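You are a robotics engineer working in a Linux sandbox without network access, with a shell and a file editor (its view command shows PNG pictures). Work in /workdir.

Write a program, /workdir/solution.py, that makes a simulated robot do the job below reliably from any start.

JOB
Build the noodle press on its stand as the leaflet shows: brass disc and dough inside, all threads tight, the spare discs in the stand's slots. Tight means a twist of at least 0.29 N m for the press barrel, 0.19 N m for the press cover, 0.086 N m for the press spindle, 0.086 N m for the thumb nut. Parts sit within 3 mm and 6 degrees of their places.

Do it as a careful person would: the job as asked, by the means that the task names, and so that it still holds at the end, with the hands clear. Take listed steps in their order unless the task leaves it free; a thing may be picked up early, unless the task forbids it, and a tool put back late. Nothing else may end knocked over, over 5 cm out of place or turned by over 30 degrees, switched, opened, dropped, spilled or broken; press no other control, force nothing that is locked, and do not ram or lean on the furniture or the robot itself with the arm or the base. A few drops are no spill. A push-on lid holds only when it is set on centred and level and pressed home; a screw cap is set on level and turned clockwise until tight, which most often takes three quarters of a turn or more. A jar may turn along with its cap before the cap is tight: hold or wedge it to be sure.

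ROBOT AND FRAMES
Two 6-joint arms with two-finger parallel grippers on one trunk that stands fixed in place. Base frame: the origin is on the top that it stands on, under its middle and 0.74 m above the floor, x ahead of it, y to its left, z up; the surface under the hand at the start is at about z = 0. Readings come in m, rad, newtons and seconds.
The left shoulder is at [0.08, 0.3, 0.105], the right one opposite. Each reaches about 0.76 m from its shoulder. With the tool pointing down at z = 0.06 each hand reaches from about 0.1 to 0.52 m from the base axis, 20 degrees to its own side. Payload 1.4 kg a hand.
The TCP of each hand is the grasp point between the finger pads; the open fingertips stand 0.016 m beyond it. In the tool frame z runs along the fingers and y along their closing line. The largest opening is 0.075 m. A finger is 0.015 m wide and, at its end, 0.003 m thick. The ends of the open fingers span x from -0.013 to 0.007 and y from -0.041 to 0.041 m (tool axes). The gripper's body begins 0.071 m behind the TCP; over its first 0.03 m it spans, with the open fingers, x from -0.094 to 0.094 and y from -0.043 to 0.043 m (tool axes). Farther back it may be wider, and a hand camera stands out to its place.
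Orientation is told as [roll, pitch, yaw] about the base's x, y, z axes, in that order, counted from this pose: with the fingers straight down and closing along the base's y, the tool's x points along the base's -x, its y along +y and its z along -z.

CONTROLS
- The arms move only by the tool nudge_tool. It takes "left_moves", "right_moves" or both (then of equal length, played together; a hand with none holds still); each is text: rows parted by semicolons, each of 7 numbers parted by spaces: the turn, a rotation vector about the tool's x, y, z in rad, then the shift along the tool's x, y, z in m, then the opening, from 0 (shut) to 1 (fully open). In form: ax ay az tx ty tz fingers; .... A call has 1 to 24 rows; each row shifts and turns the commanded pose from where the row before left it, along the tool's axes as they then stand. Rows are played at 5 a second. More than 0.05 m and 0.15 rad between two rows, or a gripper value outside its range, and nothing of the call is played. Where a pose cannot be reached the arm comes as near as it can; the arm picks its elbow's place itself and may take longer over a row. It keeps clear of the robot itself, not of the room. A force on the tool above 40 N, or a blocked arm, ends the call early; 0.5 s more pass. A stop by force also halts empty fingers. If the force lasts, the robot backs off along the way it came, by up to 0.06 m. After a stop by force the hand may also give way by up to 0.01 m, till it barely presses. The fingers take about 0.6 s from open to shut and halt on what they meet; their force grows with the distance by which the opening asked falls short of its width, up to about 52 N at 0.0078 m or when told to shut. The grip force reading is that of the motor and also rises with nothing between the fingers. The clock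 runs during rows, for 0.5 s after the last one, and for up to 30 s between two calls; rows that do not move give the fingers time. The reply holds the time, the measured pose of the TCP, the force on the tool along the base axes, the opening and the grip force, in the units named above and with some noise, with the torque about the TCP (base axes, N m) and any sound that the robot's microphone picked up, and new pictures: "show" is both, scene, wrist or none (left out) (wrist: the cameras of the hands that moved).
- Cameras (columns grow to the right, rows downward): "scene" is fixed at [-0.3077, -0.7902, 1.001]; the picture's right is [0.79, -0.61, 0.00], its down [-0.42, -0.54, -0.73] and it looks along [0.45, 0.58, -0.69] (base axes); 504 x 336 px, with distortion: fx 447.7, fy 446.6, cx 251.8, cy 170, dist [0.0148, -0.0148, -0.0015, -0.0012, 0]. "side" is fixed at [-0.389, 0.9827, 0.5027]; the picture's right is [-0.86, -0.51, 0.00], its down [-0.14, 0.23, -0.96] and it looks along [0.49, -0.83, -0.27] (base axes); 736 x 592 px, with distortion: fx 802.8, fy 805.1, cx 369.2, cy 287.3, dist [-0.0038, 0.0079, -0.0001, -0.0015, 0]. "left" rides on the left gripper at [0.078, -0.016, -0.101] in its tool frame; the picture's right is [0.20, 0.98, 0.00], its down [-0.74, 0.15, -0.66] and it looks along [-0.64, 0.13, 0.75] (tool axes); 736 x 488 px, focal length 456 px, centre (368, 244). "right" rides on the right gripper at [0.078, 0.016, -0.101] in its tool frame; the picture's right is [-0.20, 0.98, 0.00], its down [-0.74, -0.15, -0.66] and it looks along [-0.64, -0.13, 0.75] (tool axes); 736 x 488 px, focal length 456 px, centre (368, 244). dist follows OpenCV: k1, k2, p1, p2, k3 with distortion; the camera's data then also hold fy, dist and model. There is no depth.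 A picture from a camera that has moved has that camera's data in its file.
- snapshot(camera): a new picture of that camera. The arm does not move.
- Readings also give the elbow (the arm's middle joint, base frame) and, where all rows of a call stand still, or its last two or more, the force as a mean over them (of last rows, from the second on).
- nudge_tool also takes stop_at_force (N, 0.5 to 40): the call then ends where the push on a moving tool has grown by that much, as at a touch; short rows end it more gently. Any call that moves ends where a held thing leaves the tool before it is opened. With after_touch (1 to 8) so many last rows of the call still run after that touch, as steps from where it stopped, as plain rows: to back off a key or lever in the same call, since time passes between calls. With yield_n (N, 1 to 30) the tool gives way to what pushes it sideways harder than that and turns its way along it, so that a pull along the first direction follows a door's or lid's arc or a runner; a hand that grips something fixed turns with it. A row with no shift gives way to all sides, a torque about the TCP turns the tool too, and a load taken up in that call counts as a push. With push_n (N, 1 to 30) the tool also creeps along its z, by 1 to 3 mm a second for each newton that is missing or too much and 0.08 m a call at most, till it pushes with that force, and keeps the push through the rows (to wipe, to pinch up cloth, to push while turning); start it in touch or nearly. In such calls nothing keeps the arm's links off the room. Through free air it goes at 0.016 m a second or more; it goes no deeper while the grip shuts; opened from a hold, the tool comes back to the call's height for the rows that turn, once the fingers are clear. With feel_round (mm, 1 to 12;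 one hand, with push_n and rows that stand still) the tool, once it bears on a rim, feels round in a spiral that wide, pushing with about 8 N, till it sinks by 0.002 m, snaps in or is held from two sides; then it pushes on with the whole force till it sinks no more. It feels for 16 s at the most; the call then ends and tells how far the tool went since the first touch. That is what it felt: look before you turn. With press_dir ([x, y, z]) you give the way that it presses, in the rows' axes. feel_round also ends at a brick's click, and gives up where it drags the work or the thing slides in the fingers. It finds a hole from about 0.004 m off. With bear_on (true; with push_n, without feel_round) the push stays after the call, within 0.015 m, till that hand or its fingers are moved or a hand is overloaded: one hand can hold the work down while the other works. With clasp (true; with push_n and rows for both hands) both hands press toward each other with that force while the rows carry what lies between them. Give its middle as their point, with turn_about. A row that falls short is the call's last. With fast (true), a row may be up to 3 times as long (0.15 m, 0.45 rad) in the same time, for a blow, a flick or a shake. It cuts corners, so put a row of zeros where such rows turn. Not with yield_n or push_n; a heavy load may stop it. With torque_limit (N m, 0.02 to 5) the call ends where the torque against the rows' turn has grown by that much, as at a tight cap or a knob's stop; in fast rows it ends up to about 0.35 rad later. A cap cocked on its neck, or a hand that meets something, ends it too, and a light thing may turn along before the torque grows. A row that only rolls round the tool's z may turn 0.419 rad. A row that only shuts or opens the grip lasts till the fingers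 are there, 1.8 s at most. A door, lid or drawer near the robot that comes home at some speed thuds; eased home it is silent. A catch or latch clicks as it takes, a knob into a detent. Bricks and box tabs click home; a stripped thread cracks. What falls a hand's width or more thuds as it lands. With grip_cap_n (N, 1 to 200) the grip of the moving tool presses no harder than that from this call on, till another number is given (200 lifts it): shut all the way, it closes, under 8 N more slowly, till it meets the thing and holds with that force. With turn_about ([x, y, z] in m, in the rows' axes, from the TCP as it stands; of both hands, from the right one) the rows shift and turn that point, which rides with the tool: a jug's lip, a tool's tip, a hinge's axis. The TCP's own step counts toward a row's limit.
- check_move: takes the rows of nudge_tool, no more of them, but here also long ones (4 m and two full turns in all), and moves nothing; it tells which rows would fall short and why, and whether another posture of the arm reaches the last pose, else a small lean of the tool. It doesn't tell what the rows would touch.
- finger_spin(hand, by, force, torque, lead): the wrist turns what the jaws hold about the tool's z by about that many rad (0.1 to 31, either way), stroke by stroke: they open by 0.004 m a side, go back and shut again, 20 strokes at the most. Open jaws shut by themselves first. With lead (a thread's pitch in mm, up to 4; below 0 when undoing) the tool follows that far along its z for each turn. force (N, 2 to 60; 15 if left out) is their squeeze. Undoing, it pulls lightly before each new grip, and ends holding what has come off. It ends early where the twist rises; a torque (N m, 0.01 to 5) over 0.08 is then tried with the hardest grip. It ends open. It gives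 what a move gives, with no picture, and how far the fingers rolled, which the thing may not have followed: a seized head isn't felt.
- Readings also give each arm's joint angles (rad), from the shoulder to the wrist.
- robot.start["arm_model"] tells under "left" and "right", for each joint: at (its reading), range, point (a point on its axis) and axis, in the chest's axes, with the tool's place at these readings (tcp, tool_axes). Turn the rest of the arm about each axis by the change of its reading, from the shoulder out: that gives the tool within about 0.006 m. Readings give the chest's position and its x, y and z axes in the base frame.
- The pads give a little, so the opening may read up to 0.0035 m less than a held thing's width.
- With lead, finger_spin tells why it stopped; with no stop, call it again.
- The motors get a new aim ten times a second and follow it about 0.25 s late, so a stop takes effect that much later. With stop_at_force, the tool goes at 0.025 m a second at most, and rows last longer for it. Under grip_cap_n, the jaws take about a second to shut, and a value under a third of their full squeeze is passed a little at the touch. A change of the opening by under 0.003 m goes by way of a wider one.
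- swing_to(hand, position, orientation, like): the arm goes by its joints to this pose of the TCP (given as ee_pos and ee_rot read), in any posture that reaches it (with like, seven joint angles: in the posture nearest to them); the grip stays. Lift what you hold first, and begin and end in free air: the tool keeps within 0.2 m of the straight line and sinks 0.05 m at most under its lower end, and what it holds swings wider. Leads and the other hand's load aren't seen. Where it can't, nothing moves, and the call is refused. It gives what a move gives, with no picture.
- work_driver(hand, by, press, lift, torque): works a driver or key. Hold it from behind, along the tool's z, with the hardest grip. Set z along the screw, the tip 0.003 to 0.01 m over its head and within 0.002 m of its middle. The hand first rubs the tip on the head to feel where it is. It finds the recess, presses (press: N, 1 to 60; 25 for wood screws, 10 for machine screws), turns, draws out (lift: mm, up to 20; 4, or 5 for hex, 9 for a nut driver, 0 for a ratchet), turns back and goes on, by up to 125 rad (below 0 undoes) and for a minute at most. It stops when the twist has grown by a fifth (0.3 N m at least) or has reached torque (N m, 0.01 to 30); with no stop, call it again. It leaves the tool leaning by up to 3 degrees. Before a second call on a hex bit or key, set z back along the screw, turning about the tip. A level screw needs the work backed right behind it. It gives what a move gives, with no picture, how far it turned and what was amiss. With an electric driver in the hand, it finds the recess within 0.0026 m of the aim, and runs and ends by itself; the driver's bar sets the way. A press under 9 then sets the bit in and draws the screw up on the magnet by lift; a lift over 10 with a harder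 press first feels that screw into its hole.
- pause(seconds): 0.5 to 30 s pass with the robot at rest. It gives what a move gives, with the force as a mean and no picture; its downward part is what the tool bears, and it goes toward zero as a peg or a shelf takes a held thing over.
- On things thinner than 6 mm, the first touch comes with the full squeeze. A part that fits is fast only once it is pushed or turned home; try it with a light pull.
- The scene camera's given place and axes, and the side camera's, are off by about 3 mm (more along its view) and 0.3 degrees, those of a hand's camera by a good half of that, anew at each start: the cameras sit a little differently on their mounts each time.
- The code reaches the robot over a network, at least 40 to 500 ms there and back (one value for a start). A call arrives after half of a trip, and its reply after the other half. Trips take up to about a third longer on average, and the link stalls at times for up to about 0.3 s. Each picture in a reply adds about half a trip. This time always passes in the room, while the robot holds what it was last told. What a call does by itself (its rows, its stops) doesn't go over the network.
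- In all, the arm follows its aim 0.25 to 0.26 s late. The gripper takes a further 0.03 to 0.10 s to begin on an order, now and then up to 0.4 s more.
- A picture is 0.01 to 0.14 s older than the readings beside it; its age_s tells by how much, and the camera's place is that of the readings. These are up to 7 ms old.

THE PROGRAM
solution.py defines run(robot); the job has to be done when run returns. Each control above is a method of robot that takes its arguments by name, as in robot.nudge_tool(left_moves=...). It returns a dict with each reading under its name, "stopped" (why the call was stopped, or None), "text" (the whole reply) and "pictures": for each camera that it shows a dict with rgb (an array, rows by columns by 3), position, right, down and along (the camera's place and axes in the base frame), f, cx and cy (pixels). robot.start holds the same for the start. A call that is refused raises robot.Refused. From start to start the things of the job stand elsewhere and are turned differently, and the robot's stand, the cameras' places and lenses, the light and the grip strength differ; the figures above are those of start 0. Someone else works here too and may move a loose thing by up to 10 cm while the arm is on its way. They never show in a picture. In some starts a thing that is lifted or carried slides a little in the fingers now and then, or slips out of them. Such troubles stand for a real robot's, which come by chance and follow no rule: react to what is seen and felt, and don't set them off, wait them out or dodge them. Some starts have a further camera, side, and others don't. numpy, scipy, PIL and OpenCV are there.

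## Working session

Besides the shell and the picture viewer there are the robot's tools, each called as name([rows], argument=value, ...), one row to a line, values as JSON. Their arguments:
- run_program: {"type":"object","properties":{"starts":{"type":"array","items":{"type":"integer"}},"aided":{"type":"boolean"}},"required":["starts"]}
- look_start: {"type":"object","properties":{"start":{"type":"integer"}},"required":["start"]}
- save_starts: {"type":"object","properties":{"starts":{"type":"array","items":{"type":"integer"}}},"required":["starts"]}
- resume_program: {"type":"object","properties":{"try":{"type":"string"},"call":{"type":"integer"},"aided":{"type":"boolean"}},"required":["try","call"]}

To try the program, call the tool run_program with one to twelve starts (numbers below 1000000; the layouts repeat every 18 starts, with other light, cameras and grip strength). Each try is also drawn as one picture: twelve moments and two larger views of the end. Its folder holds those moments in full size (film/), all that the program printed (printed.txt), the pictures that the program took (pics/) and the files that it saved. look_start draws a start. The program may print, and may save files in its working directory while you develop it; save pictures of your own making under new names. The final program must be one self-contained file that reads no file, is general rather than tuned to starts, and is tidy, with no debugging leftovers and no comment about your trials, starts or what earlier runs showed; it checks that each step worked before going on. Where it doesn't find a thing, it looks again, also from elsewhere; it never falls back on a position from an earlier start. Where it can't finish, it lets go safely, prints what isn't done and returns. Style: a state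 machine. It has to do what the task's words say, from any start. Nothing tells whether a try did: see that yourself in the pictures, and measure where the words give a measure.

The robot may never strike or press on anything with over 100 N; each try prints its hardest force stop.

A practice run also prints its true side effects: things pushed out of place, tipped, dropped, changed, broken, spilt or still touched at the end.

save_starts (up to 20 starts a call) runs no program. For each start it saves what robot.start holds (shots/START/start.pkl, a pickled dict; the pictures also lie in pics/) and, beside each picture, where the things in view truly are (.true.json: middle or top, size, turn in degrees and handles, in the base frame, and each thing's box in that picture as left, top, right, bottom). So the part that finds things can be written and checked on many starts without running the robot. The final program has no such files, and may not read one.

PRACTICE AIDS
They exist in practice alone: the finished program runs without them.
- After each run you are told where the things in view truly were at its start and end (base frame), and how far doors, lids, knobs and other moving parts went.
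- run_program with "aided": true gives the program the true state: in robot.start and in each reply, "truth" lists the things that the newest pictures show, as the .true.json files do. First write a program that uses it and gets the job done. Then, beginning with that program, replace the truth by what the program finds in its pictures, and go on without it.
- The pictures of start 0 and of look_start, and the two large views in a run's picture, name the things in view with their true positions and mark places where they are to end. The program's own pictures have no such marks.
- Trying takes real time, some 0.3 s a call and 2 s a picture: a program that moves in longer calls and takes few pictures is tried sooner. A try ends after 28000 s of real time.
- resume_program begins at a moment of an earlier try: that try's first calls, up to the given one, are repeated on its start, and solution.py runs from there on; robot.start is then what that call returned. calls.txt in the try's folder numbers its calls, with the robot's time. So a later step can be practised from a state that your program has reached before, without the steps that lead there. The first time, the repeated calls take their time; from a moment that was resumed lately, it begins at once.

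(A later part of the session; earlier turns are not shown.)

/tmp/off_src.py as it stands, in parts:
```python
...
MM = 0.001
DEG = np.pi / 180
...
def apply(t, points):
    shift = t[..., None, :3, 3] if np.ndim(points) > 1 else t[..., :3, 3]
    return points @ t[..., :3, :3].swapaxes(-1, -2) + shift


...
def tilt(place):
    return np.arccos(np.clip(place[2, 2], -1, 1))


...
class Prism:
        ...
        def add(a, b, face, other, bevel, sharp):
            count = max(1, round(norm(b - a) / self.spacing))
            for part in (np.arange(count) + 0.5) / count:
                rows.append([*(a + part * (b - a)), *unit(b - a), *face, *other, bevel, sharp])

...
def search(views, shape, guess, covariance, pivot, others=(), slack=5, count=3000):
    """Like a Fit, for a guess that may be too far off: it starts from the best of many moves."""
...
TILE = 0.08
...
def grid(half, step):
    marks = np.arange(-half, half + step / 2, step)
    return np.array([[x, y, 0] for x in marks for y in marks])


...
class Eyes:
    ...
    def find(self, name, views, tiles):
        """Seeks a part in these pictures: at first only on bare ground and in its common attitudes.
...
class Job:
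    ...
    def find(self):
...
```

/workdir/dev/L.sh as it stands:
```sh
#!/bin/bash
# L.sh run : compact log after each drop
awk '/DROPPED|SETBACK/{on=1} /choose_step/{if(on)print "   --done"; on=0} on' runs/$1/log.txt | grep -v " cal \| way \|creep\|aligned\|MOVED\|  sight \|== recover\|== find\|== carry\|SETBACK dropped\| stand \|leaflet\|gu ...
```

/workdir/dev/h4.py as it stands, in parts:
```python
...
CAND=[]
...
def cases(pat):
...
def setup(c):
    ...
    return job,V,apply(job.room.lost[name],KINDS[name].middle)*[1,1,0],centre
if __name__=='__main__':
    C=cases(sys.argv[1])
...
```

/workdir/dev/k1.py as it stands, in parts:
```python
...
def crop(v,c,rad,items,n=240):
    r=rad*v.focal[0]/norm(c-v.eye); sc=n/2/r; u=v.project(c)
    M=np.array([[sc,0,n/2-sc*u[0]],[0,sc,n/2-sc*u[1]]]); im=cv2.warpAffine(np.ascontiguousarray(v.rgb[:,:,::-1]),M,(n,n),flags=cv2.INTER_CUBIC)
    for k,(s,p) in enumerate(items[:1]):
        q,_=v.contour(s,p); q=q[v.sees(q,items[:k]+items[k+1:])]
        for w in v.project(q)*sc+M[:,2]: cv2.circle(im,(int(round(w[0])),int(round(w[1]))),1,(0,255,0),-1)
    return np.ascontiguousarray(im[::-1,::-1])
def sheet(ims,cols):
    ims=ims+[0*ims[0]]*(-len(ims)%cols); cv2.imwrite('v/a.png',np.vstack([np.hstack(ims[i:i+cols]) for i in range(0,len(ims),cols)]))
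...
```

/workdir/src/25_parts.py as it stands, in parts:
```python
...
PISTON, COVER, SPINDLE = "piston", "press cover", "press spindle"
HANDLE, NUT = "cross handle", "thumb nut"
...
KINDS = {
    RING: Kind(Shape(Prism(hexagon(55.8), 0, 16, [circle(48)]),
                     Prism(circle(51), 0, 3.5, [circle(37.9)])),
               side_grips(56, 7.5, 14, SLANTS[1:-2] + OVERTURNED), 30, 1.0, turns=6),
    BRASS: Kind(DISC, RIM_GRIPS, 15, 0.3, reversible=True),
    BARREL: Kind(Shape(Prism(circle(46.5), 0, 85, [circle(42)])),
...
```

```bash
cd /workdir && cat src/30_vision.py src/40_kin.py
```

```text
# ---------------------------------------------------------------------------------------------
# Vision: shapes are fitted to the edges in pictures
# ---------------------------------------------------------------------------------------------

PARALLEL = 0.35  # the share of a sought part's edges that any straight line may stand in for


def camera_pose(picture):
    axes = np.c_[picture["right"], picture["down"], picture["along"]]
    return pose(picture["position"], Rotation.from_matrix(axes).as_matrix())


class View:
    """One picture with its camera's pose, a mask of the pixels that show the room, and what stood
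    in the way as it was taken."""

    def __init__(self, picture):
        self.focal = np.array([picture["f"], picture.get("fy", picture["f"])])
        self.centre = np.array([picture["cx"], picture["cy"]]) - 0.5
        self.lens = np.vstack([np.c_[np.diag(self.focal), self.centre], Z])
        self.rgb = np.ascontiguousarray(picture["rgb"], np.uint8)
        if "dist" in picture:
            self.rgb = cv2.undistort(self.rgb, self.lens, np.array(picture["dist"], float))
        self.camera = camera_pose(picture)
        self.free = np.zeros(self.rgb.shape[:2], np.uint8)
        self.free[3:-3, 3:-3] = 1
        self.edge_maps, self.blockers = {}, []

    @property
    @lru_cache(6)
    def lab(self):
        lab = cv2.cvtColor(self.rgb.astype(np.float32) / 255, cv2.COLOR_RGB2Lab)
        return cv2.GaussianBlur(lab, (0, 0), 0.6)

    @property
    def eye(self):
        return self.camera[:3, 3]

    def project(self, points):
        local = (points - self.eye) @ self.camera[:3, :3]
        return local[..., :2] / np.maximum(local[..., 2:], 1e-4) * self.focal + self.centre

    def rays(self, pixels):
        flat = (pixels - self.centre) / self.focal
        return np.concatenate([flat, np.ones_like(flat[..., :1])], -1) @ self.camera[:3, :3].T

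    def index(self, pixels):
        rows, columns = self.free.shape
        return (np.clip(pixels[..., 1] + 0.5, 0, rows - 1).astype(int),
                np.clip(pixels[..., 0] + 0.5, 0, columns - 1).astype(int))

    def outline(self, points):
        """A mask of the pixels that a convex body with these corners covers."""
        mask = np.zeros_like(self.free)
        if ((points - self.eye) @ self.camera[:3, 2]).min() > 0.01:
            hull = cv2.convexHull(np.round(self.project(points)).astype(np.int32))
            cv2.fillConvexPoly(mask, hull, 1)
        return mask

    def without(self, things):
        """The same view with the pixels of these things masked."""
        view = copy(self)
        view.free = self.free.copy()
        for shape, place in things:
            for prism in shape.prisms:
                view.free[self.outline(apply(place, prism.corners)) > 0] = 0
        view.free = cv2.erode(view.free, np.ones((7, 7), np.uint8))
        return view

    def sees(self, points, others=()):
        seen = self.free[self.index(self.project(points))] > 0
        seen[seen] = ~hidden(points[seen], self.eye, [*others, *self.blockers])
        return seen

    def contour(self, shape, place):
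        """The shape's edge points that face the camera, with their normals in the picture."""
        points, tangents = shape.contour(apply(inv(place), self.eye))
        points, tangents = apply(place, points), tangents @ place[:3, :3].T
        along = unit(self.project(points + 1e-4 * tangents) - self.project(points))
        return points, np.c_[-along[:, 1], along[:, 0]]

    def edges_near(self, pixels, normals, reach):
        """Offsets along each normal at which the picture has an edge, and how clear each is."""
        steps = np.arange(-reach - 4, reach + 5)
        tangents = np.c_[normals[:, 1], -normals[:, 0]]
        profile = 0
        for side in (-2, -1, 0, 1, 2):
            grid = (pixels + side * tangents)[:, None] + steps[:, None] * normals[:, None]
            profile += cv2.remap(self.lab, grid.astype(np.float32), None, cv2.INTER_LINEAR,
                                 borderMode=cv2.BORDER_REPLICATE) / 5
        slope = norm(profile[:, 2:] - profile[:, :-2], axis=2) / 2
        before, middle, after = slope[:, 2:-4], slope[:, 3:-3], slope[:, 4:-2]
        rise = np.maximum(middle - np.minimum(slope[:, :-6], slope[:, 6:]), 0)
        peak = (middle >= before) & (middle > after)
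        fine = (after - before) / np.maximum(2 * (2 * middle - before - after), 1e-6)
        offsets = steps[4:-4] + np.clip(fine, -0.5, 0.5)
        free = self.free[self.index(pixels[:, None] + offsets[..., None] * normals[:, None])]
        return offsets, peak * free * clearness(rise)

    def edge_map(self, slack):
        """For eight directions and every other pixel: how much more of an edge lies near it than
        all around, in percent."""
        if slack not in self.edge_maps:
            dx, dy = (cv2.Sobel(self.lab, -1, *order, scale=1 / 8) for order in ((1, 0), (0, 1)))
            xx, xy, yy = (cv2.GaussianBlur(cv2.transform(a * b, np.ones((1, 3))), (0, 0), 0.7)
                          for a, b in ((dx, dx), (dx, dy), (dy, dy)))
            strength = np.sqrt(np.hypot(xx - yy, 2 * xy))
            clear = clearness(np.maximum(strength - 0.8 * cv2.blur(strength, (9, 9)), 0) * 1.5)
            angle = np.arctan2(2 * xy, xx - yy)
            disc = cv2.getStructuringElement(cv2.MORPH_ELLIPSE, (2 * slack + 1,) * 2)
            maps = []
            for k in range(8):
                match = np.clip(2 * np.cos(angle - np.float32(k * np.pi / 4)) - 0.8, 0, 1)
                grown = cv2.dilate((100 * clear * match).astype(np.uint8), disc)
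                clutter = cv2.blur(grown, (61, 61))
                maps.append(cv2.GaussianBlur(grown, (0, 0), 0.5 * slack).astype(np.int16) - clutter)
            self.edge_maps[slack] = np.array(maps)[:, ::2, ::2].astype(np.int8)
        return self.edge_maps[slack]


def clearness(rise):
    return rise ** 2 / (rise ** 2 + 1.5 * rise + 1.5)


def direction_bin(normals):
    return np.round(np.arctan2(normals[:, 1], normals[:, 0]) * 8 / np.pi).astype(int) % 8


def rate_moves(views, shape, place, moves, slack, most=200, parallel=1.0):
    """For each small move of a shape: the share of its edges that the pictures bear out. Edges that
    all run one way count for no more than the share parallel."""
    hits, counts = np.zeros(len(moves)), np.zeros(len(moves))
    for view in views:
        points, normals = view.contour(shape, place)
        stride = len(points) // most + 1
        points = np.c_[points, np.ones(len(points))][::stride].astype(np.float32)
        matrices = (view.lens @ inv(view.camera)[:3] @ moves).astype(np.float32)
        across, down, depth = matrices.transpose(1, 0, 2) @ points.T
        depth = np.maximum(depth, 1e-4)
        free = view.free[::2, ::2]
        height, width = free.shape
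        pixels = (np.clip(down / depth / 2 + 0.5, 0, height - 1).astype(np.int32) * width
                  + np.clip(across / depth / 2 + 0.5, 0, width - 1).astype(np.int32))
        bins = direction_bin(normals[::stride])
        alike = (np.abs(normals[::stride] @ normals[::stride].T) > 0.97).mean(1)
        found = view.edge_map(slack).take(pixels + bins * free.size)
        free = free.take(pixels).astype(np.int8)
        hits += (found * free) @ np.minimum(parallel / alike, 1, dtype=np.float32) / len(bins) / 100
        counts += free.mean(1)
    return hits / (counts + 0.5)


def rate_place(views, shape, place, slack):
    return rate_moves(views, shape, place, np.eye(4)[None], slack, parallel=PARALLEL)[0]


class Fit:
    """Fits a shape's pose to pictures, starting from a guess with a known covariance.

    place is the result, information what the pictures tell of it (for twists about the pivot),
    score the share of its edges that were found, and count how many were looked for.
    """

    def __init__(self, views, shape, guess, covariance, reaches=(6, 3), others=(), pivot=None,
                 start=None):
        self.pivot = guess[:3, 3] if pivot is None else pivot
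        self.place = guess if start is None else start
        self.information, self.score, self.count = np.zeros((6, 6)), 0.0, 0
        prior = inv(covariance)
        for reach in reaches:
            found = [self.sample(view, shape, reach, others) for view in views]
            found = [sample for sample in found if sample]
            if not found:
                self.score, self.count = 0.0, 0
                return
            slopes, offsets, weights = (np.vstack(column) for column in zip(*found))
            gone, step = twist_between(guess, self.place, self.pivot), np.zeros(6)
            for spread in np.geomspace(reach / 2, max(0.7, reach / 5), 8):
                misses = offsets - (slopes @ step)[:, None]
                likely = weights * np.exp(-0.5 * (misses / spread) ** 2)
                share = likely / (likely.sum(1, keepdims=True) + 0.25) / (1.5 * spread) ** 2
                self.information = (slopes.T * share.sum(1)) @ slopes
                pull = slopes.T @ (share * offsets).sum(1) - prior @ gone
                step = np.linalg.solve(self.information + prior, pull)
            self.place = twisted(self.place, step, self.pivot)
            self.score, self.count = likely.max(1).mean(), len(slopes)

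    @property
    def merit(self):
        return self.score * self.count / (self.count + 20)

    @property
    def evidence(self):
        """How many more edge points were found than chance would have."""
        return (self.score - 0.25) * self.count

    def sample(self, view, shape, reach, others):
        points, normals = view.contour(shape, self.place)
        seen = view.sees(points, others)
        if not seen.any():
            return None
        points, normals = points[seen], normals[seen]
        pixels = view.project(points)
        push = np.stack([((view.project(points + 1e-5 * axis) - pixels) * normals).sum(1) / 1e-5
                         for axis in (X, Y, Z)], 1)
        slopes = np.c_[push, np.cross(points - self.pivot, push)]
        return (slopes, *view.edges_near(pixels, normals, reach))


def spread(shift_mm, turn_deg, axes=np.eye(3)):
    """The covariance of a twist with these deviations along and about the given axes."""
    both = np.kron(np.eye(2), axes[:3, :3])
    deviations = np.r_[np.ones(3) * shift_mm * MM, np.ones(3) * turn_deg * DEG]
    return both @ np.diag(deviations ** 2) @ both.T


def search(views, shape, guess, covariance, pivot, others=(), slack=5, count=3000):
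    """Like a Fit, for a guess that may be too far off: it starts from the best of many moves."""
    twists = np.random.default_rng(0).multivariate_normal(np.zeros(6), covariance, count)
    moves = twisted(np.eye(4), twists, pivot)
    best = np.argsort(-rate_moves(views, shape, guess, moves, slack))[:4]
    fits = [Fit(views, shape, guess, 3 * covariance, (2 * slack + 2, slack + 2, 4, 2), others,
                pivot, start) for start in (guess, *(moves[best] @ guess))]
    return max(fits, key=lambda fit: fit.merit)


def trace(views, shape, guess, covariance, pivot, others):
    """A Fit, with a search to follow where it finds too little."""
    fit = Fit(views, shape, guess, covariance, (6, 4, 2), others, pivot)
    if fit.score > 0.42 or fit.count < 30:
        return fit
    wider = search(views, shape, guess, covariance, pivot, others)
    return wider if wider.merit > fit.merit + 0.04 else fit


# ---------------------------------------------------------------------------------------------
# Kinematics of one arm
# ---------------------------------------------------------------------------------------------

FINGERS_DOWN = np.diag([-1.0, 1.0, -1.0])
UPPER_ARM, FOREARM, WRIST = np.array([0, 0, 0.264]), np.array([0.245, 0, 0.06]), 0.074
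WRIST_TO_TCP = np.array([0.044, 0, 0.1663])
STRAIGHT_ELBOW = -np.arctan2(FOREARM[0], FOREARM[2])
JOINT_LOW = np.array([-2.5, -1.5359, 0.035 - np.pi / 2, -1.5359 - np.pi / 2, -1.5359, -2.0595])
JOINT_HIGH = np.array([2.5, 2.059, 3.054 - np.pi / 2, 1.5359 - np.pi / 2, 1.5359, 2.0595])


def shoulder(hand):
    return np.array([0.06, 0.3 * SIDE[hand], 0.105])


def chain(hand, angles):
    """The tool's pose, and a point on each joint's axis and its direction."""
    links = (0.02 * X, UPPER_ARM, FOREARM, -WRIST * Z, 0 * X, FINGERS_DOWN @ WRIST_TO_TCP)
    frame, points, axes = pose(shoulder(hand)), [], []
    for angle, axis, link in zip(np.moveaxis(angles, -1, 0), (Z, Y, Y, Y, X, Z), links):
        frame = frame @ about(axis, angle)
        points.append(frame[..., :3, 3])
        axes.append(frame[..., :3, :3] @ axis)
        frame = frame @ pose(link)
    return frame @ pose(rotation=FINGERS_DOWN), np.array(points), np.array(axes)


def jacobian(hand, angles):
    tool, points, axes = chain(hand, angles)
    return np.c_[np.cross(axes, tool[:3, 3] - points), axes].T


def joints(hand, tool):
    """The joint angles for a tool pose; the elbow comes out straight where it is too far."""
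    wrist = apply(tool, -WRIST_TO_TCP) - shoulder(hand)
    swivel = heading(wrist)
    r = about(Z, -swivel) @ tool @ pose(rotation=FINGERS_DOWN)
    pitch = np.arctan2(r[..., 0, 2], r[..., 2, 2])
    out = norm(wrist[..., :2], axis=-1) - 0.02 + WRIST * np.sin(pitch)
    up = wrist[..., 2] + WRIST * np.cos(pitch)
    upper, fore = norm(UPPER_ARM), norm(FOREARM)
    cosine = np.clip((out ** 2 + up ** 2 - upper ** 2 - fore ** 2) / (2 * upper * fore), -1, 1)
    bend = np.arccos(cosine)
    lift = np.arctan2(out, up) - np.arctan2(fore * np.sin(bend), upper + fore * cosine)
    elbow = bend + STRAIGHT_ELBOW
    return np.stack([swivel, lift, elbow, pitch - lift - elbow,
                     np.arcsin(np.clip(-r[..., 1, 2], -1, 1)),
                     np.arctan2(r[..., 1, 0], r[..., 1, 1])], -1)


def gravity_load(hand, angles):
    """Roughly the torque that the arm's own weight puts on each joint."""
    tool, points, axes = chain(hand, angles)
    centres = [*((points[1:4] + points[2:5]) / 2), points[4] + 0.08 * tool[..., :3, 2]]
    load = np.zeros(points.shape[:-1])
    for last, (centre, newtons) in enumerate(zip(centres, (14, 10, 8, 8)), 2):
        load[:last] += (np.cross(centre - points[:last], -newtons * Z) * axes[:last]).sum(-1)
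    return np.moveaxis(load, 0, -1)


class Calibration:
    """Where the tool truly is for given motor readings, learnt from pictures of the board.

    The unknowns are each joint's offset, sag and play, and the errors of the foot and the hand.
    """

    PRIOR = np.r_[[0.05] * 6, [0.002] * 3, [0.015] * 3, [0.003] * 6,
                  [0.02] * 3, [0.03] * 3, [0.001] * 3, [0.005] * 3]

    def __init__(self, hand):
        self.hand, self.records = hand, []
        self.values, self.covariance = np.zeros(30), np.diag(self.PRIOR ** 2)

    def joint_error(self, angles, lean):
        offset, sag, play = self.values[:18].reshape(3, 6)
        return offset + sag * gravity_load(self.hand, angles) + play * lean

    def ends(self):
        foot, hand = self.values[18:].reshape(2, 6)
        return twisted(np.eye(4), foot, shoulder(self.hand)), pose(hand[:3], rot(hand[3:]))

    def tool(self, angles, lean=0):
        foot, hand = self.ends()
        return foot @ chain(self.hand, angles + self.joint_error(angles, lean))[0] @ hand

    def angles(self, tool):
        """The readings at which the tool is truly there."""
        foot, hand = self.ends()
        true = joints(self.hand, inv(foot) @ tool @ inv(hand))
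        return true - self.joint_error(true - self.values[:6], 0)

    def margin(self, angles):
        """How far these readings stay from the joints' ends; below 0 they are out of reach."""
        bend = angles[..., 2] - STRAIGHT_ELBOW + min(self.values[2], 0)
        return np.minimum(np.minimum(angles - JOINT_LOW, JOINT_HIGH - angles).min(-1), bend - 0.25)

    def slopes(self, angles, lean):
        tool, by_joint = self.tool(angles), jacobian(self.hand, angles + self.values[:6])
        by_foot = np.eye(6)
        by_foot[:3, 3:] = np.cross(np.eye(3), tool[:3, 3] - shoulder(self.hand)).T
        return np.c_[by_joint, by_joint * gravity_load(self.hand, angles), by_joint * lean,
                     by_foot, np.kron(np.eye(2), tool[:3, :3])]

    def doubt(self, angles, lean):
        slopes = self.slopes(angles, lean)
        return slopes @ self.covariance @ slopes.T + spread(0.5, 0.15)

    def learn(self, angles, lean, tool, information):
        noise = inv(information + np.eye(6)) + spread(0.3, 0.08)
        self.records.append((angles, lean, tool, inv(noise)))
        for _ in range(3 if len(self.records) < 6 else 1):
            total, pull = np.diag(self.PRIOR ** -2), -self.values / self.PRIOR ** 2
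            for at, leaning, seen, weight in self.records:
                slopes, miss = self.slopes(at, leaning), twist_between(self.tool(at, leaning), seen)
                weight = weight / (1 + (miss @ weight @ miss / 30) * (len(self.records) >= 6))
                total += slopes.T @ weight @ slopes
                pull += slopes.T @ weight @ miss
            self.covariance = inv(total)
            self.values = self.values + self.covariance @ pull
```

```bash
cd /workdir && for f in runs/0[123]*/log.txt; do awk -v f=$(basename $(dirname $f)) '/ == /{if($4!="recover")st=$4" "$5" "$6} /SETBACK.*(left the tool|has left)/{print f, $1, $2, st, substr($0,20,60)}' $f; done | cut -c1-140; ls -d runs/0[23]* | wc -l;  ls -d runs/* | cut -c6-8 | uniq -c | tr '\n' ' ' | tr -s ' '
```

```text
020_start19 306 526 pick dough roll stopped in row 4 (left hand): the held thing left the tool; 
020_start19 315 540 pick dough roll stopped in row 4 (left hand): the held thing left the tool; 
020_start19 325 556 pick dough roll stopped in row 4 (left hand): the held thing left the tool; 
020_start19 335 572 pick dough roll stopped in row 4 (left hand): the held thing left the tool; 
020_start19 345 588 pick dough roll stopped in row 4 (left hand): the held thing left the tool; 
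020_start31 257 446 pick dough roll stopped in row 4 (left hand): the held thing left the tool; 
020_start31 268 467 pick dough roll stopped in row 4 (right hand): the held thing left the tool;
020_start31 277 482 pick dough roll stopped in row 4 (right hand): the held thing left the tool;
020_start31 286 497 pick dough roll stopped in row 4 (right hand): the held thing left the tool;
023_start31 820 1362 screw press spindle stopped in row 3 (left hand): the held thing left the tool; 
023_start35 320 407 insert dough roll stopped in row 1 (left hand): the held thing left the tool; 
023_start35 502 649 screw press cover stopped in row 2 (right hand): the held thing left the tool;
024_start38 282 378 pick dough roll stopped in row 1 (right hand): the held thing left the tool;
024_start38 283 379 pick dough roll stopped in row 1 (right hand): the held thing left the tool;
024_start38 300 396 pick dough roll stopped in row 1 (right hand): the held thing left the tool;
024_start38 317 414 pick dough roll stopped in row 1 (right hand): the held thing left the tool;
024_start51 290 387 pick dough roll stopped in row 1 (left hand): the held thing left the tool; 
024_start51 308 411 pick dough roll stopped in row 1 (right hand): the held thing left the tool;
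024_start51 328 437 pick dough roll stopped in row 1 (left hand): the held thing left the tool; 
024_start53 287 469 pick dough roll stopped in row 1 (left hand): the held thing left the tool; 
033_start97 813 1119 regrip thumb nut stopped in row 10 (right hand): the held thing left the tool
035_start131 803 1160 pick thumb nut stopped in row 6 (left hand): the held thing left the tool; 
035_start135 689 1160 regrip cross handle stopped in row 20 (right hand): the held thing left the tool
037_start164 1410 2142 carry thumb nut stopped in row 11 (right hand): the held thing left the tool
037_start171 576 764 screw press cover stopped in row 1 (right hand): the held thing left the tool;
037_start171 577 765 screw press cover stopped in row 1 (right hand): the held thing left the tool;
037_start177 354 511 pick dough roll the dough roll has left the fingers
88
 1 002 1 003 1 004 1 005 2 006 1 007 1 008 1 009 1 010 3 011 1 012 1 013 3 014 1 015 1 016 4 017 12 018 2 019 4 020 12 021 8 022 8 023 8 024 8 025 1 026 1 027 1 028 1 029 1 030 1 031 1 032 8 033 1 034 8 035 8 036 8 037 
```

```bash
cd /workdir/dev && export OMP_NUM_THREADS=1 OPENBLAS_NUM_THREADS=1 && cat > h6.py <<'E'
from h4 import *
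C=[c for c in cases('037_*') if c[2] in (SPINDLE,HANDLE)]
ims=[]
for c in C:
    print(c)
seen=set()
for c in C:
    if (c[0],c[2]) in seen: continue
    seen.add((c[0],c[2]))
    job,V,spot,centre=setup(c)
    ims+=([crop(v,centre,0.09,[],200) for v in V]+[np.zeros((200,200,3),np.uint8)]*3)[:3]
sheet(ims,6)
E
python3 h6.py | cut -c1-150
```

```text
('037_start162', 602, 'press spindle', [607, 610, 613], array([ 0.43, -0.2 ,  0.01]), 95)
('037_start162', 700, 'press spindle', [707, 710, 713], array([ 0.43, -0.2 ,  0.01]), 95)
('037_start162', 800, 'press spindle', [807, 810, 813], array([ 0.43, -0.2 ,  0.01]), 95)
('037_start164', 890, 'press spindle', [895, 898, 901], array([ 0.42, -0.3 ,  0.06]), 0)
('037_start164', 1201, 'cross handle', [1215, 1218, 1221], array([ 0.26, -0.16,  0.02]), 0)
('037_start169', 885, 'press spindle', [890, 893, 896], array([ 0.42, -0.3 ,  0.06]), 0)
('037_start169', 981, 'press spindle', [986, 989, 992], array([ 0.42, -0.3 ,  0.06]), 0)
('037_start169', 1279, 'cross handle', [1293, 1296, 1299], array([ 0.14, -0.06,  0.01]), 0)
('037_start169', 1384, 'cross handle', [1398, 1401, 1404], array([ 0.14, -0.06,  0.01]), 0)
('037_start169', 1489, 'cross handle', [1503, 1506, 1509], array([ 0.14, -0.06,  0.01]), 0)
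('037_start177', 771, 'press spindle', [776, 779, 782], array([ 0.37, -0.39,  0.03]), 107)
('037_start177', 869, 'press spindle', [876, 879, 882], array([ 0.37, -0.39,  0.03]), 107)
('037_start177', 969, 'press spindle', [976, 979, 982], array([ 0.37, -0.39,  0.03]), 107)
('037_start179', 585, 'press spindle', [590, 593, 596], array([ 0.42, -0.35,  0.06]), 0)
('037_start179', 852, 'cross handle', [866, 869, 872], array([ 0.29, -0.36,  0.03]), 0)
('037_start179', 966, 'cross handle', [980, 983, 986], array([ 0.29, -0.36,  0.03]), 0)
('037_start179', 1080, 'cross handle', [1094, 1097, 1100], array([ 0.29, -0.36,  0.03]), 0)
```

View /workdir/v/a.png

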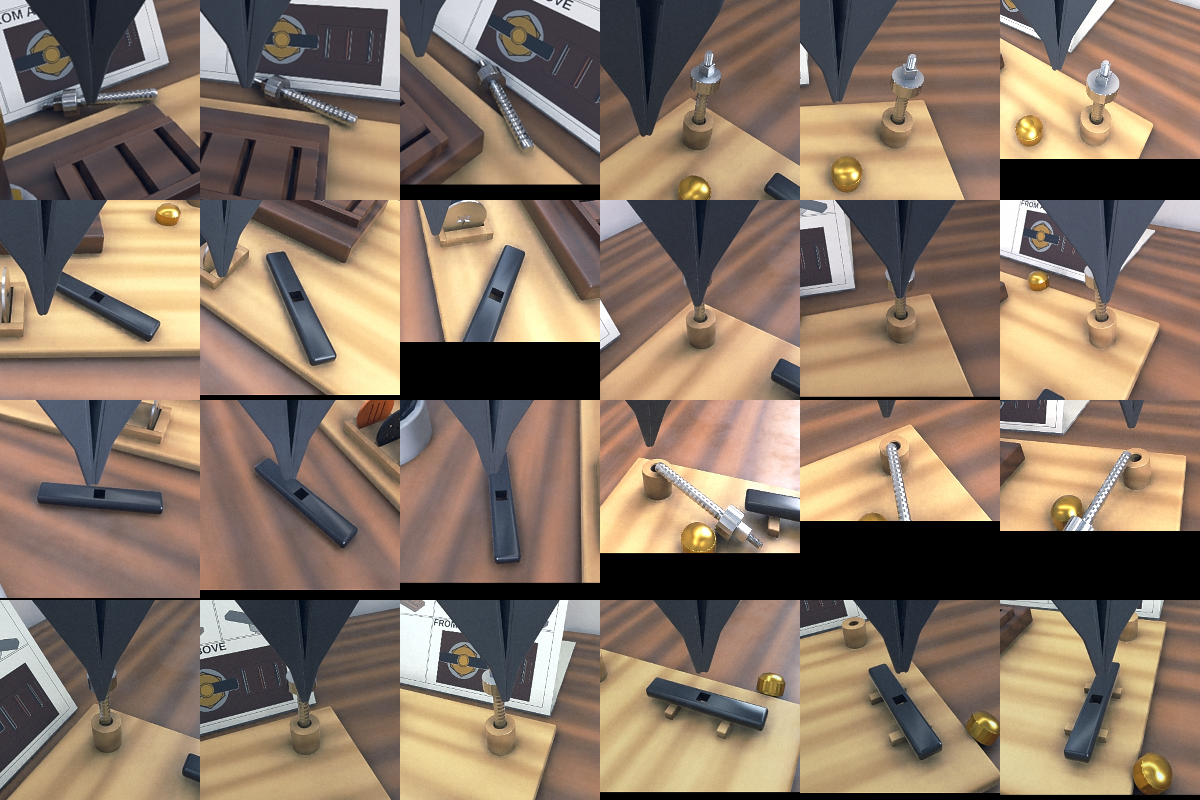

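```bash
cd /workdir && for r in 169 179; do dev/L.sh 037_start$r 130 | awk '/DROPPED cross/{on=1} on' | head -20; done; cat src/20_shapes.py
```

```text
852 DROPPED cross handle
863 square 33.38 0.45 [44 41 36 28 20 18 16 15 13 12 11 12 13 14 12 13 13 13 13 12 11 11 13 17 20 25 35 41 43 44]
863 TRUTH spindle [379 -75 122 225] yaw -55 tilt 0
872 candidate 0.12 [ 455.73 -227.43 27.64] 29.43
872 candidate 0.17 [ 388.85 -331.77 65.37] 28.81
872 candidate 0.21 [ 298.38 -354.94 26.49] 4.94
872 candidate 0.19 [ 389.41 -333.37 64.61] 28.46
872 candidate 0.13 [ 450.23 -238.56 30.9 ] 30.38
872 candidate 0.12 [ 476.31 -341.12 17.87] 25.49
872 find cross handle 0.21 (([ 298.38, -354.94, 26.49]), (4.94))
872 TRUTH handle [ 294 -357 20 30] yaw 1 tilt 0
881 candidate 0.17 [ 388.56 -324.33 66.19] 26.05
881 candidate 0.13 [ 460.72 -235.78 25.39] 32.78
881 candidate 0.24 [ 298.58 -355.12 25.94] 4.35
881 candidate 0.17 [ 450.69 -230.94 31.17] 32.85
881 candidate 0.11 [ 390.47 -334.44 64.13] 27.43
881 candidate 0.12 [ 452.09 -339.62 32. ] 28.58
881 find cross handle 0.24 (([ 298.58, -355.12, 25.94]), (4.35))
881 TRUTH handle [ 294 -357 20 30] yaw 1 tilt 0
957 candidate 0.08 [ 89.1 -162.01 31.37] 45.46
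# ---------------------------------------------------------------------------------------------
# Shapes: everything is a stack of upright prisms, given in millimetres
# ---------------------------------------------------------------------------------------------

ROUND = 12  # an outline with so many corners stands for a circle


def circle(diameter, x=0, y=0, corners=40):
    angles = np.arange(corners) * 2 * np.pi / corners
    return (np.c_[np.cos(angles), np.sin(angles)] * diameter / 2 + [x, y]) * MM


def hexagon(flats, x=0, y=0):
    return circle(flats / np.cos(30 * DEG), x, y, 6)


def rectangle(length, width, x=0, y=0):
    return (np.array([[1, 1], [-1, 1], [-1, -1], [1, -1]]) * [length / 2, width / 2] + [x, y]) * MM


def side_normals(outline):
    along = unit(np.roll(outline, -1, 0) - outline)
    return np.c_[along[:, 1], -along[:, 0]]


def distance_beside(outline, points):
    if len(outline) >= ROUND:
        centre = outline.mean(0)
        return norm(points[..., :2] - centre, axis=-1) - norm(outline[0] - centre)
    normals = side_normals(outline)
    return (points[..., :2] @ normals.T - (normals * outline).sum(1)).max(-1)


def span_inside(outline, grow, points, rays):
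    """Where along each ray it enters and leaves a convex outline."""
    normals = side_normals(outline)
    room = (normals * outline).sum(1) + grow - points[:, :2] @ normals.T
    speed = rays[:, :2] @ normals.T + 1e-12
    cut = room / speed
    return np.where(speed < 0, cut, -np.inf).max(1), np.where(speed > 0, cut, np.inf).min(1)


class Prism:
    """A convex outline with convex holes, drawn out between two heights."""

    def __init__(self, outline, low, high, holes=(), bevel=0.0, spacing=2.0):
        self.outline, self.holes = outline, holes
        self.low, self.high, self.bevel = low * MM, high * MM, bevel * MM
        self.spacing = spacing * MM
        self.corners = np.array([[*corner, z] for z in (self.low, self.high) for corner in outline])

    def edges(self):
        """Rows of point, tangent, the two face normals, bevel and sharpness along all edges."""
        rows = []

        def add(a, b, face, other, bevel, sharp):
            count = max(1, round(norm(b - a) / self.spacing))
            for part in (np.arange(count) + 0.5) / count:
                rows.append([*(a + part * (b - a)), *unit(b - a), *face, *other, bevel, sharp])

        for outline, way in [(self.outline, 1)] + [(hole, -1) for hole in self.holes]:
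            faces = np.c_[way * side_normals(outline), np.zeros(len(outline))]
            bevel = self.bevel if way > 0 else 0
            for i, (a, b) in enumerate(zip(outline, np.roll(outline, -1, 0))):
                for z, face in ((self.low, -Z), (self.high, Z)):
                    add(np.r_[a, z], np.r_[b, z], face, faces[i], bevel, bevel < 5 * MM)
                if way > 0:
                    sharp = len(outline) < ROUND
                    add(np.r_[a, self.low + bevel], np.r_[a, self.high - bevel],
                        faces[i - 1], faces[i], bevel * sharp, sharp)
        return np.array(rows)

    def hides(self, points, eye):
        slack = 0.3 * self.bevel + 0.25 * MM
        rays = eye - points
        heights = np.array([[self.low + slack], [self.high - slack]])
        cuts = (heights - points[:, 2]) / (rays[:, 2] + 1e-12)
        enter, leave = span_inside(self.outline, -slack, points, rays)
        enter = np.maximum(np.maximum(enter, cuts.min(0)), 0)
        leave = np.minimum(np.minimum(leave, cuts.max(0)), 1)
        hidden = enter < leave
        for hole in self.holes:
            first, last = span_inside(hole, slack, points, rays)
            hidden &= (first > enter) | (last < leave)
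        return hidden

    def beside(self, points):
        beside = distance_beside(self.outline, points)
        for hole in self.holes:
            beside = np.maximum(beside, -distance_beside(hole, points))
        return beside

    def distance(self, points):
        """About how far the points lie outside of it."""
        beside = self.beside(points)
        over = np.maximum(self.low - points[..., 2], points[..., 2] - self.high)
        return np.where((beside > 0) & (over > 0), np.hypot(beside, over), np.maximum(beside, over))


class Dome(Prism):
    """A round cap, given by diameters and their heights. Only its outline shows."""

    def __init__(self, *profile):
        self.rings = np.array([np.c_[circle(diameter), np.full(40, z * MM)] for diameter, z in profile])
        super().__init__(circle(profile[1][0]), profile[0][1], profile[1][1])

    def edges(self):
        rings, nexts = self.rings, np.roll(self.rings, -1, 1)
        faces = unit(np.cross((nexts - rings)[:-1], np.diff(rings, axis=0)))
        rows = [((rings + nexts)[1:-1] / 2, unit(nexts - rings)[1:-1], faces[:-1], faces[1:])]
        rows += [(rings[:-1] + part * np.diff(rings, axis=0), unit(np.diff(rings, axis=0)),
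                  np.roll(faces, 1, 1), faces) for part in np.arange(0.1, 1, 0.2)]
        rows = np.vstack([np.concatenate(row, -1).reshape(-1, 12) for row in rows])
        return np.c_[rows, np.zeros((len(rows), 2))]


class Shape:
    def __init__(self, *prisms):
        self.prisms = prisms
        self.rows = np.vstack([prism.edges() for prism in prisms])

    def hides(self, points, eye):
        return np.any([prism.hides(points, eye) for prism in self.prisms], 0)

    def distance(self, points):
        return np.min([prism.distance(points) for prism in self.prisms], 0)

    def contour(self, eye):
        """Points and tangents of the edges that an eye sees, all in the shape's own frame."""
        rays = eye - self.rows[:, :3]
        one, two = (rays * self.rows[:, 6:9]).sum(1) > 0, (rays * self.rows[:, 9:12]).sum(1) > 0
        shown = (one != two) | (one & (self.rows[:, 13] > 0))
        rows, rays, border = self.rows[shown], rays[shown], (one != two)[shown]
        outward = unit(rows[:, 6:9] + rows[:, 9:12])
        grazing = unit(np.cross(rows[:, 3:6], rays))
        grazing *= np.sign((grazing * outward).sum(1))[:, None]
        bulge = np.where(border[:, None], grazing, outward) - np.sqrt(2) * outward
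        points = rows[:, :3] + rows[:, 12:13] * bulge
        seen = ~self.hides(points, eye)
        return points[seen], rows[seen, 3:6]


class Group:
    """Several shapes, each at its place, that count as one."""

    def __init__(self, members):
        self.members = members

    def contour(self, eye):
        found = []
        for index, (shape, place) in enumerate(self.members):
            points, tangents = shape.contour(apply(inv(place), eye))
            points, tangents = apply(place, points), tangents @ place[:3, :3].T
            seen = ~hidden(points, eye, self.members[:index] + self.members[index + 1:])
            found.append((points[seen], tangents[seen]))
        return [np.vstack(column) for column in zip(*found)]


class Balls(NamedTuple):
    centres: np.ndarray
    radii: np.ndarray

    def hides(self, points, eye):
        rays, offsets = unit(eye - points)[:, None], self.centres - points[:, None]
        along = np.clip((offsets * rays).sum(2), 0, norm(eye - points, axis=1)[:, None])
        return (norm(offsets - along[..., None] * rays, axis=2) < self.radii + 2 * MM).any(1)


def hidden(points, eye, things):
    """Which points lie behind any of these pairs of a shape and its place."""
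    behind = np.zeros(len(points), bool)
    for shape, place in things:
        back = inv(place)
        behind[~behind] = shape.hides(apply(back, points[~behind]), apply(back, eye))
    return behind


class Wires:
    """Edges that are always in sight."""

    def __init__(self, lines):
        points, tangents = [], []
        for a, b in lines:
            count = int(norm(b - a) / MM) + 2
            points += [a + (b - a) * (i + 0.5) / count for i in range(count)]
            tangents += [unit(b - a)] * count
        self.points, self.tangents = np.array(points), np.array(tangents)

    def contour(self, eye):
        return self.points, self.tangents
```

```bash
cd /workdir/dev && export OMP_NUM_THREADS=1 OPENBLAS_NUM_THREADS=1 && cat > h7.py <<'E'
from h4 import *
def uniq(C):
    seen=set()
    for c in C:
        k=(c[0],c[2],tuple((c[4]*100).round()))
        if k not in seen and c[3]: seen.add(k); yield c
if __name__=='__main__':
  for c in uniq(cases(sys.argv[1])):
    if not re.search(sys.argv[2],c[2]): continue
    job,V,spot,centre=setup(c); t=time.time(); job.eyes.thorough=True; r,p=job.eyes.find(c[2],V,spot+grid(1.5*TILE,TILE))
    e=norm(apply(p,KINDS[c[2]].middle)-centre)/MM if p is not None else 999
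    f=max([0]+[r for r,p in CAND if norm(p[:3,3]-centre)>.015]); tr=max([0]+[r for r,p in CAND if norm(p[:3,3]-centre)<.015])
    print(c[0][-3:],c[1],c[2][-8:],len(V),'tilt',c[5],'z%d d%d'%(centre[2]/MM,norm((centre-spot)[:2])/MM),'| true %.2f false %.2f err %.0f tilt %.0f %s %.0fs'%(tr,f,e,tilt(p)/DEG if p is not None else 0,'' if e<7 else 'BAD',time.time()-t),flush=True)
    CAND.clear()
E
timeout 570 python3 h7.py '037_*' . | cut -c1-150
```

```text
162 182 s barrel 3 tilt 90 z35 d146 | true 0.47 false 0.23 err 5 tilt 90  8s
162 457 ss cover 3 tilt 35 z38 d88 | true 0.36 false 0.14 err 2 tilt 35  9s
162 602  spindle 3 tilt 95 z14 d67 | true 0.00 false 0.15 err 51 tilt 83 BAD 28s
164 191 s barrel 3 tilt 90 z35 d75 | true 0.45 false 0.21 err 2 tilt 90  8s
164 505 ugh roll 3 tilt 90 z18 d41 | true 0.46 false 0.21 err 1 tilt 90  6s
164 590 piston 3 tilt 0 z24 d7 | true 0.43 false 0.12 err 2 tilt 0  8s
164 665 ss cover 3 tilt 0 z13 d230 | true 0.00 false 0.11 err 341 tilt 90 BAD 9s
164 890  spindle 3 tilt 0 z63 d56 | true 0.30 false 0.12 err 27 tilt 0 BAD 29s
164 1201 s handle 3 tilt 0 z17 d68 | true 0.22 false 0.16 err 3 tilt 0  27s
167 186 s barrel 3 tilt 90 z23 d201 | true 0.00 false 0.20 err 391 tilt 35 BAD 8s
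169 205 s barrel 3 tilt 0 z54 d73 | true 0.45 false 0.22 err 1 tilt 0  9s
169 339 ugh roll 3 tilt 0 z40 d109 | true 0.35 false 0.38 err 129 tilt 49 BAD 7s
169 414 piston 3 tilt 0 z12 d5 | true 0.46 false 0.12 err 2 tilt 0  8s
169 493 ss cover 3 tilt 144 z18 d59 | true 0.24 false 0.16 err 2 tilt 144  10s
169 885  spindle 3 tilt 0 z63 d3 | true 0.00 false 0.10 err 143 tilt 80 BAD 29s
169 1279 s handle 3 tilt 0 z5 d9 | true 0.19 false 0.18 err 2 tilt 0  26s
169 1620 humb nut 3 tilt 88 z24 d99 | true 0.35 false 0.19 err 4 tilt 90  8s
169 1673 humb nut 3 tilt 88 z22 d7 | true 0.35 false 0.17 err 7 tilt 32  9s
171 186 s barrel 3 tilt 0 z42 d48 | true 0.47 false 0.20 err 1 tilt 0  9s
171 316 ugh roll 3 tilt 0 z28 d103 | true 0.42 false 0.16 err 1 tilt 0  6s
173 167 s barrel 3 tilt 0 z54 d56 | true 0.45 false 0.18 err 1 tilt 0  8s
173 199 s barrel 3 tilt 0 z90 d1 | true 0.08 false 0.16 err 189 tilt 40 BAD 9s
177 176 s barrel 3 tilt 0 z54 d4 | true 0.45 false 0.19 err 0 tilt 0  8s
177 329 ugh roll 3 tilt 90 z18 d26 | true 0.40 false 0.12 err 1 tilt 90  6s
177 436 piston 3 tilt 0 z23 d120 | true 0.45 false 0.15 err 1 tilt 0  9s
177 513 ss cover 3 tilt 178 z25 d120 | true 0.00 false 0.16 err 32 tilt 133 BAD 9s
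177 771  spindle 3 tilt 107 z32 d54 | true 0.00 false 0.15 err 29 tilt 74 BAD 27s
179 90 ded ring 3 tilt 0 z20 d95 | true 0.40 false 0.14 err 0 tilt 0  24s
179 197 s barrel 3 tilt 0 z42 d120 | true 0.43 false 0.16 err 1 tilt 0  8s
179 363 piston 3 tilt 0 z24 d115 | true 0.48 false 0.16 err 2 tilt 0  8s
179 444 ss cover 3 tilt 0 z24 d60 | true 0.39 false 0.20 err 1 tilt 0  10s
179 585  spindle 3 tilt 0 z63 d1 | true 0.00 false 0.11 err 194 tilt 38 BAD 28s
179 852 s handle 3 tilt 0 z24 d3 | true 0.22 false 0.16 err 5 tilt 0  28s
179 1213 humb nut 3 tilt 180 z9 d68 | true 0.54 false 0.17 err 7 tilt 180  10s
```

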